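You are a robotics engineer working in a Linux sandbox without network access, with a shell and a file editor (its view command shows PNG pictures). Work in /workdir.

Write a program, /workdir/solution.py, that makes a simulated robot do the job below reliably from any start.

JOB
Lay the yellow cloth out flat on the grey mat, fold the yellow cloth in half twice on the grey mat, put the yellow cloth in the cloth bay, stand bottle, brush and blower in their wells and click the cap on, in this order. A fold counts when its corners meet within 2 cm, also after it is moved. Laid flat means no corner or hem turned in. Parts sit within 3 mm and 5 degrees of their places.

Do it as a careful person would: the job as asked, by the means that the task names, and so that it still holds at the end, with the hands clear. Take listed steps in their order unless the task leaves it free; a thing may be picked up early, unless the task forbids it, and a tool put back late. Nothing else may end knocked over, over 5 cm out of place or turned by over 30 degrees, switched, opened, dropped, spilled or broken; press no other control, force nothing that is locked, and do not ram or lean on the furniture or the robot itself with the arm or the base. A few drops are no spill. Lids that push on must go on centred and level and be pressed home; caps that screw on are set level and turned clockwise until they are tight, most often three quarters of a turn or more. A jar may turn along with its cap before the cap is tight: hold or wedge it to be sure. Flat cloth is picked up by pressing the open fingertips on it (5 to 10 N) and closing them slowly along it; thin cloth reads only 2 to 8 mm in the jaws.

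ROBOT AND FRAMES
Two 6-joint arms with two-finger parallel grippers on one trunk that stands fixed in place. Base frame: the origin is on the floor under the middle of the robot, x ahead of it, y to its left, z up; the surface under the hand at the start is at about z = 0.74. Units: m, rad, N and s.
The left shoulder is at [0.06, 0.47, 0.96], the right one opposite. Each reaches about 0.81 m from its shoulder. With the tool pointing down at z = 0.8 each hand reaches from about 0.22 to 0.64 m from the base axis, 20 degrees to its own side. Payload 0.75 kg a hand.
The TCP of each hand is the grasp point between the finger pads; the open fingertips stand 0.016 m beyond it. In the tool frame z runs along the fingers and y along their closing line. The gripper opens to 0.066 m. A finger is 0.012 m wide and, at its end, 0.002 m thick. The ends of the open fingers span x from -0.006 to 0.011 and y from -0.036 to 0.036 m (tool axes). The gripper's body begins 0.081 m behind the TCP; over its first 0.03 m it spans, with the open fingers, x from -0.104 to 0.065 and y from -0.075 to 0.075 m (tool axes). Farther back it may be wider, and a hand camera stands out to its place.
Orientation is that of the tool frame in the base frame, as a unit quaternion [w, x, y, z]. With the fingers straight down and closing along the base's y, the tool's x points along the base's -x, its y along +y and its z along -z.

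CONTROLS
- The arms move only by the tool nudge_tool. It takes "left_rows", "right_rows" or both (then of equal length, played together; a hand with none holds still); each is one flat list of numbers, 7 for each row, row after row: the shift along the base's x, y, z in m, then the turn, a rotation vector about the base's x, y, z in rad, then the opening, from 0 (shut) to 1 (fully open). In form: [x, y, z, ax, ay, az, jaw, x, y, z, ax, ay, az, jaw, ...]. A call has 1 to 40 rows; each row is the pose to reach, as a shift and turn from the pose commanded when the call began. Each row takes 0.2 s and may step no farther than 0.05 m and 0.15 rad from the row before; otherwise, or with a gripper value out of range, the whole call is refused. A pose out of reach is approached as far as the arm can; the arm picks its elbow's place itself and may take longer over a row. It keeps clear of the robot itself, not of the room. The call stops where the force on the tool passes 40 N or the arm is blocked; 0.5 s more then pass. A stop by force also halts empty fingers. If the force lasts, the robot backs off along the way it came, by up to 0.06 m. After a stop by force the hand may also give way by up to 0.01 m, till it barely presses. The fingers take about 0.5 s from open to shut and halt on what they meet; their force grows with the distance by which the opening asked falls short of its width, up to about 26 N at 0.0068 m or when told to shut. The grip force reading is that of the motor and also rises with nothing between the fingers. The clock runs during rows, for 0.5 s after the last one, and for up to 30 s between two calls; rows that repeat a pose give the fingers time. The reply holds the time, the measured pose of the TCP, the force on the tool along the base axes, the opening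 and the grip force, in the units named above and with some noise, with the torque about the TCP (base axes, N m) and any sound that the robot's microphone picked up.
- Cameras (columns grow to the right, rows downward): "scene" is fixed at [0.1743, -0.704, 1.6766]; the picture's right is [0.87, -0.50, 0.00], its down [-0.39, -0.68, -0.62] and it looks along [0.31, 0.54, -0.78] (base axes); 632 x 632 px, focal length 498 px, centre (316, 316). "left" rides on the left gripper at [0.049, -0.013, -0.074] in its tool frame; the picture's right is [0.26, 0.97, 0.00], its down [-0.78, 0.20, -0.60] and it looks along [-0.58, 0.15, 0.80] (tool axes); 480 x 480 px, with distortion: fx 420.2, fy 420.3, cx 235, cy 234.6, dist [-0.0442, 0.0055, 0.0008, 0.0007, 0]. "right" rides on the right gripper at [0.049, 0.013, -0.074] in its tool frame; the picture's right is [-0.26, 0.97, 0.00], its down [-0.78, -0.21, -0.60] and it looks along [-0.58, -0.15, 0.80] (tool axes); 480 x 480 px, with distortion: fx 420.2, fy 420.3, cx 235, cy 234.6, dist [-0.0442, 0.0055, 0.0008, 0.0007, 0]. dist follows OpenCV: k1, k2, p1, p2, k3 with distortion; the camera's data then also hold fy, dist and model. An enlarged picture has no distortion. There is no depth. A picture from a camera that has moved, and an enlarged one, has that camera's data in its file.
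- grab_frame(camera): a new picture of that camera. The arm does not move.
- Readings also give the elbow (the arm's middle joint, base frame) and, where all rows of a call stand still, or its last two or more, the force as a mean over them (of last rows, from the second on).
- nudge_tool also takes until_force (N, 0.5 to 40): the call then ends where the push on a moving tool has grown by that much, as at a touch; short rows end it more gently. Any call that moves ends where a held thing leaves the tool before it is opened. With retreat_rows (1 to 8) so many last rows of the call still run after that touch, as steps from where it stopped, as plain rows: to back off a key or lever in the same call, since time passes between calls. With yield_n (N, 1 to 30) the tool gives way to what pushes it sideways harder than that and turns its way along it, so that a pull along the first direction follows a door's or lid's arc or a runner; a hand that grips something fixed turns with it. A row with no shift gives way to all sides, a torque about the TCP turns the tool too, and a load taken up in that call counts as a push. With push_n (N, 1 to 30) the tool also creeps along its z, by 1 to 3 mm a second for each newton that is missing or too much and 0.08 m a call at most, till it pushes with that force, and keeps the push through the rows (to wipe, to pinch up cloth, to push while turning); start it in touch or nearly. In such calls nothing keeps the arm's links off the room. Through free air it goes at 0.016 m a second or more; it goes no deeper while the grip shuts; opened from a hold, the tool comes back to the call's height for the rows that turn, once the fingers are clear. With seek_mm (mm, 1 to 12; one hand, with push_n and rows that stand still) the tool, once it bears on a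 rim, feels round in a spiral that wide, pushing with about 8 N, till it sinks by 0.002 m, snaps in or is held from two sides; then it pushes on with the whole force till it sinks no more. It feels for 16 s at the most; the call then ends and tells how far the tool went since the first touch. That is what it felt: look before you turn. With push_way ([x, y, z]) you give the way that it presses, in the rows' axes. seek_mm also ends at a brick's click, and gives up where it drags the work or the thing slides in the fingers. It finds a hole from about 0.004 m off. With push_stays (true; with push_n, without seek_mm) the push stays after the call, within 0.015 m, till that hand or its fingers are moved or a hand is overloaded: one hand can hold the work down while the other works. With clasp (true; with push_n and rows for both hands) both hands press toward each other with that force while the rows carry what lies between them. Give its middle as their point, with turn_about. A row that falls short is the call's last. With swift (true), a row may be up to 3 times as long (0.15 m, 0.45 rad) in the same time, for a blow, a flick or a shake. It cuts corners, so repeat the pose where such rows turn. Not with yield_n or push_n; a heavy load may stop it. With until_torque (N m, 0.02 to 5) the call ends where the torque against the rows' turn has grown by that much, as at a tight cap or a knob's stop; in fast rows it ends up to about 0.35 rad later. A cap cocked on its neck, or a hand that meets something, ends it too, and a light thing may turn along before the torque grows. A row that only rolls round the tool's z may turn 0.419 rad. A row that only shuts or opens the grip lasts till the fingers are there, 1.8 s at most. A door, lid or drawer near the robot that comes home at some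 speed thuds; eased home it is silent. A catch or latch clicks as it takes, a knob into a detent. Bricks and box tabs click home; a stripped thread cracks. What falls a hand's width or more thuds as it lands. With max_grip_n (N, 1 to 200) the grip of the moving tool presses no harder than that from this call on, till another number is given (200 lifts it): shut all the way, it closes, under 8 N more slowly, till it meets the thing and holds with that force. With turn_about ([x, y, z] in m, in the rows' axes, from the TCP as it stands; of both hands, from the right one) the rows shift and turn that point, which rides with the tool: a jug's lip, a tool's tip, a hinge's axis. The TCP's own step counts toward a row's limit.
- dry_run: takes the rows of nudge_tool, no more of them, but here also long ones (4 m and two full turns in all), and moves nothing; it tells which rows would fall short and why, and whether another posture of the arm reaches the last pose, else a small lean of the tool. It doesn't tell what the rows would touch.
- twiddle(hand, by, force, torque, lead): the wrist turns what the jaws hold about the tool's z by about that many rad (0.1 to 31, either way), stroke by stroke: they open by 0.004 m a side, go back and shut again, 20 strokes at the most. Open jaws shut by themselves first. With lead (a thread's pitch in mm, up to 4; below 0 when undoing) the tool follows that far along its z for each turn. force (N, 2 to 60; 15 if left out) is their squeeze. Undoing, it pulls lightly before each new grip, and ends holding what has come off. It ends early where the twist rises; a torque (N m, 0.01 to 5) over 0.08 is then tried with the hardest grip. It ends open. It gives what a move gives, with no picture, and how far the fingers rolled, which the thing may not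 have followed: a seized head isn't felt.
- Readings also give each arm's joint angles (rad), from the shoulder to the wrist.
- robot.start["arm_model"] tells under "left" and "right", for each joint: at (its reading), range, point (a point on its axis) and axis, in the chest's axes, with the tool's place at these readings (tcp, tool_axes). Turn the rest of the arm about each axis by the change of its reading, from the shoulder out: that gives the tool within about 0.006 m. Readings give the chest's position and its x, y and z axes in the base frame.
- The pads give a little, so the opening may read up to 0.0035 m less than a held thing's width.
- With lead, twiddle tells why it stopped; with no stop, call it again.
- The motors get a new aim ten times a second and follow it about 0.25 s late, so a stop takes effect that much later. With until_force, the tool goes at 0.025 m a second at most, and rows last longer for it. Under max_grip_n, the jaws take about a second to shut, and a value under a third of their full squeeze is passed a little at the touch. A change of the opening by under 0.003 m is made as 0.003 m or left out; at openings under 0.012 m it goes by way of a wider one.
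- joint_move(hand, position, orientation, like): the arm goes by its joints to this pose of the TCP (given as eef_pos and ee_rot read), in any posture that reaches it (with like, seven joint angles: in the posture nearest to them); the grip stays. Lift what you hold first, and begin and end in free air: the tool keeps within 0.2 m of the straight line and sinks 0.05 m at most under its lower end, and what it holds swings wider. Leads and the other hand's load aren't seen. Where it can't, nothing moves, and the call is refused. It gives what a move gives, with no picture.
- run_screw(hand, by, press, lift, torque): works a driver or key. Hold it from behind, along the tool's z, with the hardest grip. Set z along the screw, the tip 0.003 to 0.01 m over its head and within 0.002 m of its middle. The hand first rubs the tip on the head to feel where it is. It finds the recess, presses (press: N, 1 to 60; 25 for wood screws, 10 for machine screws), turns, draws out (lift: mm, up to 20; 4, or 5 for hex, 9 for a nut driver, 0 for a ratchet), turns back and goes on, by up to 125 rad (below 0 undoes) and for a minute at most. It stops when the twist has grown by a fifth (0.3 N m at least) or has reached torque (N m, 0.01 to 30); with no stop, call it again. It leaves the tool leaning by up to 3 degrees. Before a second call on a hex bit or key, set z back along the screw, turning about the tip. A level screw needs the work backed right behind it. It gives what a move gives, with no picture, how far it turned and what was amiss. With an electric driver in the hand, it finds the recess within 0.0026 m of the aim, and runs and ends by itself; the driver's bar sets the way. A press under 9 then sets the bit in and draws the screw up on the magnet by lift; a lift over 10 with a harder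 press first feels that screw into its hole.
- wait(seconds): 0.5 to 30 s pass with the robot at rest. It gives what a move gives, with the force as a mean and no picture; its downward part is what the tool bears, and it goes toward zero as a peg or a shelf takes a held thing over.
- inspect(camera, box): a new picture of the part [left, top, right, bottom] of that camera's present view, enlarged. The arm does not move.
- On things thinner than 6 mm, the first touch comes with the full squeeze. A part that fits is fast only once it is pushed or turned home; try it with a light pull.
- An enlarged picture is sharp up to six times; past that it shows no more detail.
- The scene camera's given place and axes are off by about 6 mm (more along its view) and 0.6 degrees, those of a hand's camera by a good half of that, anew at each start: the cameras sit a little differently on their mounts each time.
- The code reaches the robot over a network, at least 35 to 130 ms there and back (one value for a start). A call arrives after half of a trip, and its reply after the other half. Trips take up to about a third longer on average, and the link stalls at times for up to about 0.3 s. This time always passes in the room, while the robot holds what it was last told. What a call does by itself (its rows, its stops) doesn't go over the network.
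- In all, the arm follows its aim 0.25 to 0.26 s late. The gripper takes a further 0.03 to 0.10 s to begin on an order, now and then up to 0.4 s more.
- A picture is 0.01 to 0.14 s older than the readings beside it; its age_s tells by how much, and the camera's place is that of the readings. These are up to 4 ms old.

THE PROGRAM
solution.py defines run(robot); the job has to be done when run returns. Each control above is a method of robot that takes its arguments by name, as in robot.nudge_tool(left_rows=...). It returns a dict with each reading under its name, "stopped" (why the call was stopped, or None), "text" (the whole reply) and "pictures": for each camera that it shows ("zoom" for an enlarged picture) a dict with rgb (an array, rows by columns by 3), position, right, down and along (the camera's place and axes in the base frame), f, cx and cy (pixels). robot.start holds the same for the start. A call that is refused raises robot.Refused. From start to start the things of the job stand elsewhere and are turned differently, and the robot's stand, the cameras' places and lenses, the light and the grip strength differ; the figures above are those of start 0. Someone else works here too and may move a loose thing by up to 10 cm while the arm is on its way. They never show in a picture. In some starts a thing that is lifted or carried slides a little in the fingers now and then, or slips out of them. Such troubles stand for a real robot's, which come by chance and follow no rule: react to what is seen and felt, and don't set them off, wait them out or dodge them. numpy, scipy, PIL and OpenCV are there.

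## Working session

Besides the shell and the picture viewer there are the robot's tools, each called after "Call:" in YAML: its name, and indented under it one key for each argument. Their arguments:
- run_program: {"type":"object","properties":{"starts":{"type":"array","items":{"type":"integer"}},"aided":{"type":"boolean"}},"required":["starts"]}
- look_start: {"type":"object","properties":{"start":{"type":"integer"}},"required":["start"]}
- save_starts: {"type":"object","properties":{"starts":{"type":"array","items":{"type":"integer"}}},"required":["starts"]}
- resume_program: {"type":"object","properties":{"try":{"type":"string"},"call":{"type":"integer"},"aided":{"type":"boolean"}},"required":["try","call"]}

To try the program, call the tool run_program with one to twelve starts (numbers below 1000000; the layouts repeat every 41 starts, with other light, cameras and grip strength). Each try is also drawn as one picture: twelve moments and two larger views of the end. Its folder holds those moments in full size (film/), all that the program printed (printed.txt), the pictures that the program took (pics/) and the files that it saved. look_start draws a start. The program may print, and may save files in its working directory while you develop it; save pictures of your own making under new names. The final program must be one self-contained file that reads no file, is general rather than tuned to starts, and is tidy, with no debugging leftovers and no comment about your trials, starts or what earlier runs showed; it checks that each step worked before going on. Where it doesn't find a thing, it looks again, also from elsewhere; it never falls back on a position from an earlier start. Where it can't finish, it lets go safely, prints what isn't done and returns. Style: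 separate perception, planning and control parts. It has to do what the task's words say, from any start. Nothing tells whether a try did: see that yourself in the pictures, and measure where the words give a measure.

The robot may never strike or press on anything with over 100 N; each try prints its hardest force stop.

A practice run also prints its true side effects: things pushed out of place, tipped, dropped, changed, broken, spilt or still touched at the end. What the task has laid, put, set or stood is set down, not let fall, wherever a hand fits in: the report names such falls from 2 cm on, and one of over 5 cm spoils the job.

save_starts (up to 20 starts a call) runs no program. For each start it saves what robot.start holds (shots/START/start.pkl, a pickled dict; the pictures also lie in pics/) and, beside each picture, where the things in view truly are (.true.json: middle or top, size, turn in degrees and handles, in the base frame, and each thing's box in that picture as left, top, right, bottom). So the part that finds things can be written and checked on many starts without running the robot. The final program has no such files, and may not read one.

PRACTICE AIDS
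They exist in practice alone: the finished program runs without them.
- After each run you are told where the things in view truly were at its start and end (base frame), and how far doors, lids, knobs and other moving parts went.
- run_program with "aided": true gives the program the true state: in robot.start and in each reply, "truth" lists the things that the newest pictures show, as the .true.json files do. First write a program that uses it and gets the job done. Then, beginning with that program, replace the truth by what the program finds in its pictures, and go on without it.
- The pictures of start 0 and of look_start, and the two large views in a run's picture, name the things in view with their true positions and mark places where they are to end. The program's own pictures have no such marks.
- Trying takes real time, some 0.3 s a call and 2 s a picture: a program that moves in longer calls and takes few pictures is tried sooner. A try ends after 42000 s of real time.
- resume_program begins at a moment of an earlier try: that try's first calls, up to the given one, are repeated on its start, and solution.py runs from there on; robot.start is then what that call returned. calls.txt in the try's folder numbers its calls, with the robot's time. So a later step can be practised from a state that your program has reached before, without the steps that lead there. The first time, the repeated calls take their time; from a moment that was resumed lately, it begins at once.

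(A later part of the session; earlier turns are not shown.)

```bash
cd /workdir; cat src/a_head.py src/d_cloth.py src/m_control.py src/p_survey.py
```

```text
"""Pack the screen cleaning kit: spread and fold the cloth, stow it, stand the parts, click the cap on.

The file has five parts: the known shapes, kinematics, perception, planning, and control with the job itself.
All poses are true poses in a frame whose table top is z = TABLE; the arms' readings are mapped into it by a
calibration that the program makes from its own pictures.
"""
from copy import copy
from itertools import islice, permutations, product, tee

import cv2
import numpy as np
from scipy import ndimage
from scipy.optimize import least_squares
from scipy.spatial.transform import Rotation

HANDS = ("left", "right")
UP = np.array([0.0, 0.0, 1.0])

# ======================================================================================================
# Known shapes (m)
# ======================================================================================================
TABLE = 0.74
BOARD_TOP = 0.748
BAY_FLOOR = 0.752
CASE_TOP = 0.776
MAT_HALF = 0.2
CLOTH_SIDE = 0.315
STRIP_WIDTH = 0.153  # of the cloth folded once
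LEAFLET_HALF, LEAFLET_LEAN, LEAFLET_TOP = 0.21, 0.35, TABLE + 0.27
PLATFORM_FRONT, PLATFORM_TOP = 0.21, 0.835  # the robot's own platform
# In the case's frame the origin is the middle of the cloth bay and x points to the wells.
BOARD_BOX = (-0.176, 0.164, -0.13, 0.13)
CASE_BOX = (-0.102, 0.160, -0.103, 0.103)
BAY_HALF = 0.099
BLOCK_BOX = (0.099, 0.157, -0.1, 0.1)
WELLS = {"bottle": (0.128, 0.062, 0.0168), "brush": (0.128, 0.004, 0.0103), "blower": (0.128, -0.058, 0.0208)}
# The parts are solids of revolution. Rings from the foot up: height, radius, and the colour from there to the next ring.
PROFILES = {
    "bottle": [(0, 0.0148, "white"), (0.0015, 0.016, "white"), (0.03, 0.016, "teal"), (0.0665, 0.016, "white"),
               (0.073, 0.016, "white"), (0.0792, 0.0128, "white"), (0.0793, 0.0092, "white"), (0.0913, 0.0092, "white"),
               (0.0914, 0.006, "white"), (0.098, 0.006, "white"), (0.1025, 0.003, None)],
    "brush": [(0, 0.0084, "red"), (0.0012, 0.0095, "red"), (0.0474, 0.0095, "steel"), (0.0576, 0.0089, "bristle"),
              (0.0785, 0.0118, "bristle"), (0.084, 0.008, None)],
    "blower": [(0, 0.018, "black"), (0.0025, 0.02, "black"), (0.044, 0.02, "black"), (0.056, 0.017, "black"),
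               (0.066, 0.0067, "orange"), (0.076, 0.0043, "orange"), (0.1, 0.002, None)],
    "cap": [(0, 0.012, "teal"), (0.028, 0.012, None)]}
CAP_SEAT = 0.0792  # the height of the cap's rim on the bottle

JAW_SPAN = 0.066
TIP = np.array([0.004, 0.0, 0.016])  # middle of the fingertips in the tool frame
# Outline of the open +y finger as its camera sees it: inner edge, tip, outer edge.
FINGER = np.array([[-0.0211, 0.0379, -0.0455], [-0.0002, 0.0323, 0.0143], [0.0094, 0.0323, 0.0143],
                   [0.0094, 0.0347, 0.0143], [0.0186, 0.0533, -0.0305]])


class Failed(Exception):
    """A step could not be done."""
# ======================================================================================================
# Perception: the leaflet and the cloth
# ======================================================================================================
def ground_grid(corner, shape, cell, z):
    return at_height(np.asarray(corner) + cell * np.stack(np.indices(shape), -1), z)


def top_view(view, ground, arms):
    """The colours that a picture has at these points, and where it shows them unhidden by the robot."""
    pixels = view.project(ground)
    clear = view.shows(ground, 2) & (sample(robot_mask(view, arms).astype(np.float32), pixels) < 0.01)
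    return sample(view.colours(), pixels), clear


def find_leaflet(views, calibration):
    """The frame at the middle of the leaflet's foot, with x into the leaflet; None if it is not seen."""
    cell, corner, shape = 0.005, np.array([-0.05, -0.6]), (120, 240)
    ground = calibration.mat(ground_grid(corner, shape, cell, TABLE))
    white, seen = np.zeros(shape, np.float32), np.zeros(shape, np.float32)
    for view in views:
        colours, clear = top_view(view, ground, calibration.arm)
        table = table_colour(colours[clear])
        if table is not None:
            red, blue, light = (colours - table).transpose(2, 0, 1)
            white += clear & (red > 0.1) & (blue < -0.1) & (blue > -0.6) & (light > 0.05)
            seen += clear
    white /= np.maximum(seen, 1)
    local = ground_grid(-cell * np.array([20, 52]), (41, 105), cell, 0.0)
    best = (0.25, None)
    for yaw in np.radians(np.arange(-24, 25, 1.0)):
        x, y = (local @ rot_z(yaw))[..., :2].transpose(2, 0, 1)
        pattern = np.where((x > -0.02) & (x < 0.015) & (np.abs(y) < LEAFLET_HALF + 0.03), -1.0, 0.0)
        pattern[(x > 0) & (x < 0.015) & (np.abs(y) < LEAFLET_HALF)] = 1
        scores = cv2.matchTemplate(white, pattern.astype(np.float32), cv2.TM_CCORR) / (pattern > 0).sum()
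        if scores.max() > best[0]:
            index = np.array(np.unravel_index(scores.argmax(), scores.shape))
            best = (scores.max(), calibration.mat @ Pose(at_height(corner + cell * (index + [20, 52]), 0.0), rot_z(yaw)))
    return best[1]


class Tip:
    """A point where the cloth's outline turns sharply; `angles` are taken over 12, 30 and 70 mm of the outline."""

    def __init__(self, index, point, out, angles):
        self.index, self.point, self.out, self.angles = index, point, out, angles
        near, middle, far = np.degrees(angles)
        self.square = near < 125 and abs(middle - 90) < 22 and far > 65
        sharp = np.clip((150 - near) / 45, 0.1, 1)
        self.score = sharp * np.clip((135 - middle) / 35, 0.05, 1) * np.clip((150 - far) / 50, 0.2, 1)


class Outline:
    """The cloth's outline on a level plane: what is yellow in every picture that shows it."""
    CELL, CORNER, SHAPE = 0.002, np.array([0.17, -0.75]), (360, 720)

    def __init__(self, views, calibration, z=TABLE + 0.002):
        ground = ground_grid(self.CORNER, self.SHAPE, self.CELL, z)
        on_table = calibration.mat.inv()(ground)[..., 0] > -MAT_HALF - 0.018
        seen, cloth, vivid = np.zeros(self.SHAPE, bool), on_table, np.zeros(self.SHAPE, bool)
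        for view in views:
            colours, clear = top_view(view, ground, calibration.arm)
            red, blue = colours[..., 0], colours[..., 1]
            yellow = (blue < -0.36) & (red > -0.08) & (red < 0.45)
            seen, cloth, vivid = seen | clear, cloth & (yellow | ~clear), vivid | (clear & yellow & (blue < -0.7))
        labels, count = ndimage.label(ndimage.binary_closing(cloth & seen))
        sizes = ndimage.sum(vivid, labels, np.arange(1, count + 1))
        self.found = count > 0 and sizes.max() > 25
        if not self.found:
            return
        self.mask = ndimage.binary_fill_holes(labels == sizes.argmax() + 1)
        self.area = self.mask.sum() * self.CELL ** 2
        self.centre = ground[self.mask].mean(0)
        contours = cv2.findContours(self.mask.astype(np.uint8), cv2.RETR_EXTERNAL, cv2.CHAIN_APPROX_NONE)[0]
        cells = max(contours, key=len)[:, 0, ::-1]
        rim = ndimage.gaussian_filter1d(cells.astype(float), 0.8, axis=0, mode="wrap")
        lengths = np.r_[0, np.cumsum(norm(np.diff(np.vstack([rim, rim[:1]]), axis=0)))]
        rim = resample(np.vstack([rim, rim[:1]]), np.interp(np.arange(0, lengths[-1], 1.0), lengths, np.arange(len(lengths))))
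        self.known = ~ndimage.binary_dilation(~seen, iterations=3)[tuple(np.round(rim).astype(int).T)]
        self.points = at_height(self.CORNER + self.CELL * rim, TABLE)
        self.angles = [self.inner_angles(reach) for reach in (0.012, 0.03, 0.07)]
        self.tips = self.find_tips()

    def inner_angles(self, reach):
        steps = int(round(reach / self.CELL))
        back, on = (unit(np.roll(self.points, s, 0) - self.points) for s in (steps, -steps))
        return np.arctan2(np.cross(on, back)[:, 2], (on * back).sum(1)) % (2 * np.pi), back, on

    def tip_at(self, index):
        _, back, on = self.angles[1]
        return Tip(index, self.points[index], -unit(back[index] + on[index]), [angles[0][index] for angles in self.angles])

    def find_tips(self):
        near, middle, _ = (angles[0] for angles in self.angles)
        turn = near + 0.5 * middle
        clear = ndimage.minimum_filter1d(self.known, 7, mode="wrap")
        peaks = (turn == ndimage.minimum_filter1d(turn, 17, mode="wrap")) & (near < 2.55) & (middle < 2.6) & clear
        return [self.tip_at(index) for index in np.flatnonzero(peaks)]

    def tip_near(self, point):
        """The best tip near a point, or else the nearest place on the outline."""
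        near = [tip for tip in self.tips if norm(tip.point - at_height(point, TABLE)) < 0.04]
        return max(near, key=lambda tip: tip.score) if near else self.tip_at(norm(self.points - point).argmin())

    def gaps(self):
        """The middle of each stretch of the outline that no picture showed, the longest first."""
        labels, count = ndimage.label(~self.known)
        stretches = sorted((self.points[labels == k + 1] for k in range(count)), key=len, reverse=True)
        return [stretch.mean(0) for stretch in stretches if len(stretch) > 4]

    def between(self, a, b):
        """The outline from tip a to tip b, counter-clockwise."""
        return np.roll(self.points, -a.index, 0)[:(b.index - a.index) % len(self.points) + 1]


class Sheet:
    """Four straight edges fitted to an outline. Corners: near right, far right, far left, near left."""

    def __init__(self, outline):
        points = outline.points[outline.known]
        box = at_height(cv2.boxPoints(cv2.minAreaRect(points[:, :2].astype(np.float32))), TABLE)
        corners = box[np.argsort([bearing(corner - box.mean(0)) for corner in box])]
        for _ in range(3):
            starts, ways = corners, unit(np.roll(corners, -1, 0) - corners)
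            offsets = np.einsum("nkj,kj->nk", points[:, None] - starts, np.cross(ways, UP))
            owner, lines = np.abs(offsets).argmin(1), []
            for k in range(4):
                side = points[owner == k] if (owner == k).sum() > 5 else np.roll(corners, -k, 0)[:2]
                vx, vy, x, y = cv2.fitLine((side[:, :2] * 1000).astype(np.float32), cv2.DIST_HUBER, 1.5, 0.01, 0.001)[:, 0]
                lines.append(np.cross([x / 1000, y / 1000, 1], [vx, vy, 0]))
            meetings = np.cross(np.roll(lines, 1, 0), lines)
            if np.abs(meetings[:, 2]).min() > 0.5:
                corners = at_height(meetings[:, :2] / meetings[:, 2:], TABLE)
        self.corners, self.centre = corners, corners.mean(0)
        self.sides = norm(np.roll(corners, -1, 0) - corners)  # right, far, left, near
        self.across = unit(corners[2] + corners[3] - corners[0] - corners[1])
        self.ahead = np.cross(self.across, UP)
        self.ragged = np.abs(offsets).min(1).max()  # the outline's largest departure from the edges
        self.blunt = np.array([norm(points - corner).min() for corner in corners])  # what each corner lacks

    def size_error(self, deep, wide):
        return np.abs(self.sides - [deep, wide, deep, wide]).max()


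class Square:
    """What the whole cloth would cover, laid along as much of the outline as it can be; it may be a little skew.

    Corners: near right, far right, far left, near left. The rim has 16 places from each corner on."""

    def __init__(self, outline, trusted=np.zeros(3)):
        """The edge that faces the direction `trusted` is preferred."""
        points, middles = outline.points[outline.known] - outline.centre, np.arange(-0.08, 0.08, 0.001)

        def two_edges(angle):
            along = points @ heading(angle) - middles[:, None]
            beyond = np.abs(along) - CLOTH_SIDE / 2 + 0.002
            scores = (np.exp(-(beyond / 0.005) ** 2) * (1 + 0.3 * np.sign(along) * (heading(angle) @ trusted))
                      - np.clip(beyond / 0.008 - 1, 0, 1)).sum(1)
            return scores.max(), angle, middles[scores.argmax()]
        yaw = max(np.radians(np.arange(-45, 45, 1.5)), key=lambda angle: two_edges(angle)[0] + two_edges(angle + np.pi / 2)[0])
        scores, angles, offsets = np.transpose([max(two_edges(yaw + quarter + more) for more in np.radians(np.arange(-5, 5.1, 0.25)))
                                                for quarter in (0, np.pi / 2)])
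        self.support = scores.sum() * outline.CELL / (4 * CLOTH_SIDE)  # the share of its rim that the outline follows
        signs = np.array([[-1, -1], [1, -1], [1, 1], [-1, 1]])
        self.corners = outline.centre + at_height((offsets + CLOTH_SIDE / 2 * signs) @ np.linalg.inv([heading(a)[:2] for a in angles]).T, 0)
        self.corners[:, 2] = TABLE
        self.pose = Pose(self.corners.mean(0), rot_z(angles.mean() - np.pi / 4))
        self.skew = angles[1] - angles[0] - np.pi / 2  # above zero, the near right and far left corners are too far apart
        self.rim = np.linspace(self.corners, np.roll(self.corners, -1, 0), 16, endpoint=False).transpose(1, 0, 2).reshape(-1, 3)
        self.lack = norm(self.rim[:, None] - outline.points).min(1)  # how far each place on the rim is from the cloth

    def faults(self, allowed):
        """The corners, and the worst place of each edge between them, where cloth is lacking."""
        edges = [first + 3 + self.lack[first + 3:first + 14].argmax() for first in (0, 16, 32, 48)]
        return ([place for place in (0, 16, 32, 48) if self.lack[place] > allowed + 0.001]
                + [place for place in edges if self.lack[place] > allowed and 3 < place % 16 < 13])

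    def outward(self, place):
        corner = 16 * (place // 16)
        return unit((self.rim[place] if place == corner else self.rim[corner + 8]) - self.pose.p)
# ======================================================================================================
# Control: moving the arms and taking pictures
# ======================================================================================================
class Rig:
    """The robot. It follows paths of joint readings, with each joint's aim led by its sag and friction."""
    ROW_TIME, ROW_SHIFT, ROW_TURN, CALL_ROWS = 0.2, 0.048, 0.145, 40

    def __init__(self, robot):
        self.robot = robot
        self.calibration = self.room = None
        self.slack = {hand: np.zeros(6) for hand in HANDS}  # where each aim lies within its joint's friction, -1 to 1
        self.press = {hand: np.zeros(6) for hand in HANDS}  # how far each aim lies beyond that, against a touch
        self.load = {hand: None for hand in HANDS}
        self.sounds = []
        self.read(robot.start)
        self.jaw = {hand: float(np.clip(self.opening[hand] / JAW_SPAN, 0, 1)) for hand in HANDS}

    def read(self, reply):
        self.reply = reply
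        self.listen(reply)
        self.joints = {hand: np.array(reply[hand + "_joint angles"])[[0, 1, 3, 4, 5, 6]]
                       * [SIDE[hand], 1, 1, SIDE[hand], 1, SIDE[hand]] for hand in HANDS}
        self.opening = {hand: reply[hand + "_opening"] for hand in HANDS}
        self.force = {hand: np.array(reply.get(hand + "_mean force", reply[hand + "_wrist_force"])) for hand in HANDS}

    def listen(self, reply):
        if reply.get("heard"):
            self.sounds.append(str(reply["heard"]))

    def arm(self, hand):
        return self.calibration.arm[hand] if self.calibration else ArmModel(hand, np.zeros(18))

    def tool(self, hand):
        return self.arm(hand).tool(self.joints[hand])

    def tip(self, hand):
        return self.tool(hand)(TIP)

    def view(self, camera, picture):
        view = View(camera, picture, self.joints, self.opening)
        if self.calibration:
            view.pose = self.calibration.camera_pose(view)
        return view

    def look(self, camera, box=None):
        if box is None:
            reply = self.robot.grab_frame(camera=camera)
        else:
            reply = self.robot.inspect(camera=camera, box=[int(round(edge)) for edge in box])
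        self.listen(reply)
        return self.view(camera, next(iter(reply["pictures"].values())))

    def wait(self, seconds):
        self.read(self.robot.wait(seconds=seconds))

    def aim(self, hand, q):
        sag, friction = servo_lead(hand, q)
        return q + sag + 0.9 * friction * self.slack[hand]

    def timed(self, paths, speed):
        """The paths at one point a row, eased in and out."""
        costs = []
        for hand, path in paths.items():
            poses = [forward(hand, q) for q in path]
            gaps = np.array([a.gap(b) for a, b in zip(poses, poses[1:])])
            costs += [gaps[:, 0] / speed, gaps[:, 1] / min(0.65, 8 * speed), np.abs(np.diff(path, axis=0)).max(1) / 0.9]
        clock = np.r_[0, np.cumsum(np.max(costs, 0) / self.ROW_TIME + 1e-6)]
        ramp = 2.5 if speed > 0.06 else 1.0
        for count in range(1, 2000):
            pace = np.minimum(1, np.minimum(np.arange(count) + 1, count - np.arange(count)) / ramp)
            if pace.sum() >= clock[-1]:
                break
        places = np.interp(np.cumsum(pace) / pace.sum() * clock[-1], clock, np.arange(len(clock)))
        return {hand: resample(path, places) for hand, path in paths.items()}

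    def play(self, tracks, jaws=None, **options):
        """Send the hands through joint readings, one a row. `jaws`: an opening for each row, by hand."""
        count = len(next(iter(tracks.values())))
        aims = {}
        for hand, track in tracks.items():
            last = self.joints[hand]
            aims[hand] = [np.r_[self.aim(hand, last) + self.press[hand], self.jaw[hand]]]
            for q, jaw in zip(track, (jaws or {}).get(hand, [self.jaw[hand]] * count)):
                self.slack[hand] = np.clip(self.slack[hand] + (q - last) / 0.0012, -1, 1)
                aims[hand].append(np.r_[self.aim(hand, q), jaw])
                last = q
            self.press[hand] = np.zeros(6)
        places = [0.0]
        for k in range(count):
            gaps = np.array([forward(hand, rows[k]).gap(forward(hand, rows[k + 1])) for hand, rows in aims.items()])
            pieces = int((gaps / [self.ROW_SHIFT, self.ROW_TURN]).max()) + 1
            places += list(k + np.arange(1, pieces + 1) / pieces)
        aims = {hand: resample(rows, places) for hand, rows in aims.items()}
        for first in range(0, len(places) - 1, self.CALL_ROWS):
            rows = {}
            for hand, part in aims.items():
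                origin = forward(hand, part[first])
                rows[hand] = [(pose.p - origin.p, rot_log(pose.r @ origin.r.T), row[6])
                              for row in part[first + 1:first + 1 + self.CALL_ROWS] for pose in [forward(hand, row)]]
            if self.send(rows, **options):
                break
        return self.reply["stopped"]

    def send(self, rows, **options):
        """One call with rows of (shift, turn, opening) by hand. Gives why it was stopped, or None."""
        flat = {hand + "_rows": [float(v) for shift, turn, jaw in part for v in (*shift, *turn, np.clip(jaw, 0, 1))]
                for hand, part in rows.items()}
        self.read(self.robot.nudge_tool(**flat, **options))
        for hand, part in rows.items():
            self.jaw[hand] = float(part[-1][2])
        return self.reply["stopped"]

    def follow(self, paths, speed=0.2, hold=0, jaws=None, **options):
        """Follow paths together; `jaws` are openings taken up on the way."""
        tracks = {hand: np.vstack([track] + [track[-1]] * hold) for hand, track in self.timed(stretch_paths(paths), speed).items()}
        rows = {hand: [jaw] * len(tracks[hand]) for hand, jaw in (jaws or {}).items()}
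        return self.play(tracks, rows, **options)

    def glide(self, poses, speed=0.15, **options):
        """Move along straight lines. `poses`: for each hand a list of the same length."""
        last, counts = {hand: self.tool(hand) for hand in poses}, []
        for stage in zip(*poses.values()):
            counts.append(max(steps_between(last[hand], pose) for hand, pose in zip(poses, stage)))
            last = dict(zip(poses, stage))
        paths = {hand: straight_path(self.arm(hand), self.joints[hand], way, counts) for hand, way in poses.items()}
        if any(path is None for path in paths.values()):
            raise Failed("a pose is out of reach")
        return self.follow(paths, speed, **options)

    def shift(self, shifts, speed, jaws=None):
        """Shift each hand by the first of its shifts that it can reach; failing that, as far as the arm gets."""
        poses = {hand: next(([pose] for by in options for pose in [self.tool(hand).shifted(by)]
                             if straight_path(self.arm(hand), self.joints[hand], [pose]) is not None), None)
                 for hand, options in shifts.items()}
        try:
            if None not in poses.values():
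                return self.glide(poses, speed, jaws=jaws)
        except Failed:
            pass
        return self.send({hand: [(t * options[0], LEVEL, (jaws or self.jaw)[hand]) for t in np.linspace(0.2, 1, 5)]
                          for hand, options in shifts.items()})

    def withdraw(self, hands, by=0.055):
        """Draw the hands back along their fingers, and towards their shoulders if reach demands it."""
        self.shift({hand: [by * (share * unit(at_height(SHOULDER[hand] - tool.p, 0)) - tool.r[:, 2]) for share in np.arange(0, 1.6, 0.2)]
                    for hand in hands for tool in [self.tool(hand)]}, 0.08)

    def route(self, goals):
        """Stages of paths to the goals: both hands at once if they pass each other, else one after the other."""
        choices = [tee(free_paths(self.room, hand, self.joints[hand], goal, self.opening[hand], self.load[hand]), 1)[0]
                   for hand, goal in goals.items()]
        least = min(0.02, self.room.arms_apart(self.joints) - 0.003, self.room.arms_apart({**self.joints, **goals}) - 0.003)
        for count in (1, None):
            for paths in product(*(islice(copy(choice), count) for choice in choices)):
                paths = dict(zip(goals, paths))
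                for groups in ([list(goals)], [[hand] for hand in goals], [[hand] for hand in reversed(goals)]):
                    joints, stages, gap = dict(self.joints), [], np.inf
                    for group in groups:
                        stages.append(stretch_paths({hand: paths[hand] for hand in group}))
                        for step in zip(*stages[-1].values()):
                            joints.update(zip(group, step))
                            gap = min(gap, self.room.arms_apart(joints))
                    if gap >= least:
                        return stages
        return None

    def travel(self, goals, speed=0.22, jaws=None, **options):
        """Go to joint readings by a free way, if need be by way of the resting poses."""
        if not goals:
            return
        stages = self.route(goals)
        for hand in goals:
            detour = None if stages else self.route({hand: resting_joints(self.room, hand)})
            if detour:
                self.follow(detour[0], speed)
                stages = self.route(goals)
        if not stages:
            raise Failed("the arms have no free way")
        for stage in stages:
            if self.follow(stage, speed, jaws={hand: jaw for hand, jaw in (jaws or {}).items() if hand in stage}, **options):
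                raise Failed("an arm was stopped on its way: " + self.reply["stopped"])

    def settle(self, poses, within=0.001, tries=4):
        """Correct the hands' poses in free air until they are there."""
        for _ in range(tries):
            goals = {hand: self.arm(hand).joints(pose, self.joints[hand]) for hand, pose in poses.items()
                     if np.dot(self.tool(hand).gap(pose), [1, 0.06]) > within}
            goals = {hand: np.array([q, q]) for hand, q in goals.items() if q is not None}
            if not goals:
                break
            self.play(goals)

    def grip(self, jaws, rows=1, **options):
        """Bring the jaws to these openings, evenly over so many rows, with the arms still."""
        return self.send({hand: [(np.zeros(3), np.zeros(3), value) for value in np.linspace(self.jaw[hand], jaw, rows + 1)[1:]]
                          for hand, jaw in jaws.items()}, **options)

    def sight(self, targets, distance, **how):
        """Pictures of a target from each named hand."""
        goals = {}
        for hand, target in targets.items():
            others = {**self.joints, **goals} if goals or len(targets) == 1 else None
            goal = plan_view(self.room, hand, target, distance, others, load=self.load[hand], **how)
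            if goal is not None:
                goals[hand] = goal
        return self.look_from(goals)

    def look_from(self, goals):
        """Take the hands to these joint readings, and a picture from each."""
        self.travel(goals, hold=1, jaws={hand: 1.0 for hand in goals if self.load[hand] is None})
        return [self.learn(hand) for hand in goals]

    def learn(self, hand):
        """A picture from a hand. As long as the case is untouched, it also improves the calibration."""
        view = self.look(hand)
        if self.room.pushed_case is None:
            self.calibration.add(view)
        return view

    def rest(self, *hands):
        self.travel({hand: resting_joints(self.room, hand) for hand in hands})
# ======================================================================================================
# Control: the first look round
# ======================================================================================================
# Looks as (x, y of the target, distance, swing, tilt, roll): the right hand's in the case's frame, the left's in the mat's.
SURVEY = [{"right": (-0.13, 0.0, 0.42, 0.0, -0.35, 0.0), "left": (0.0, 0.12, 0.42, 0.0, -0.3, 0.0)},
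          {"right": (-0.12, -0.13, 0.38, -0.8, -0.15, 0.0)},
          {"right": (-0.12, 0.13, 0.38, 0.7, -0.15, 0.0), "left": (0.0, 0.1, 0.33, 0.5, 0.2, -0.5)},
          {"right": (0.05, 0.0, 0.3, -0.7, 0.0, -0.3), "left": (-0.05, 0.1, 0.3, -0.5, 0.1, 0.6)},
          {"right": (0.0, 0.3, 0.3, 0.3, 0.2, -0.6), "left": (0.0, 0.2, 0.4, -0.2, -0.2, -0.3)}]


def survey(rig):
    """Find the mat, the case and the leaflet, and calibrate both arms. Gives the pictures taken."""
    views = [rig.view(camera, picture) for camera, picture in rig.robot.start["pictures"].items()]
    arms = {hand: rig.arm(hand) for hand in HANDS}
    places = find_fixtures(views, arms)
    for facing in (0.0, 0.6, -0.6):
        if places is None:
            rig.follow({hand: joint_path(rig.joints[hand], arms[hand].joints(Pose([0.36, -0.3 * SIDE[hand], 1.1], tool_turn(facing))))
                        for hand in HANDS}, hold=1)
            views += [rig.look(camera) for camera in ("scene",) + HANDS]
            places = find_fixtures(views, arms)
    if places is None:
        raise Failed("the mat and the case are not to be seen")
    calibration = rig.calibration = Calibration(*places)
    room = rig.room = Room(calibration)
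    for view in sorted(views, key=lambda view: view.camera != "scene"):
        if view.camera in HANDS:
            calibration.add_fingers(view)
        calibration.add(view)
    frames = {"right": "case", "left": "mat"}
    for looks in SURVEY:
        goals = {}
        for hand, (x, y, distance, *how) in looks.items():
            target = calibration.fixtures[frames[hand]]([x, y, TABLE])
            goal = plan_view(room, hand, target, distance, {**rig.joints, **goals} if goals else None, *how)
            goals.update({} if goal is None else {hand: goal})
        views += rig.look_from(goals)
    leaflet = find_leaflet(views, calibration)
    if leaflet is not None:
        room.leaflet, room.leaflet_half = leaflet, LEAFLET_HALF + 0.02
    for x, roll in ((0.33, 0.0), (0.5, 2.7)):  # the postures of the second fold
        holds = {hand: Hold([x, -0.07 - 0.13 * SIDE[hand], 0.93], -SIDE[hand] * roll, 0.75 * SIDE[hand] * LEFTWARD) for hand in HANDS}
        goals = {hand: room.admits(hand, hold.pose, JAW_SPAN, 0.03) for hand, hold in holds.items()}
        views += rig.look_from({hand: goal for hand, goal in goals.items() if goal is not None})
    for view in views:
        view.pose = calibration.camera_pose(view)
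    calibration.grey = mat_grey(views, calibration)
    return views
```

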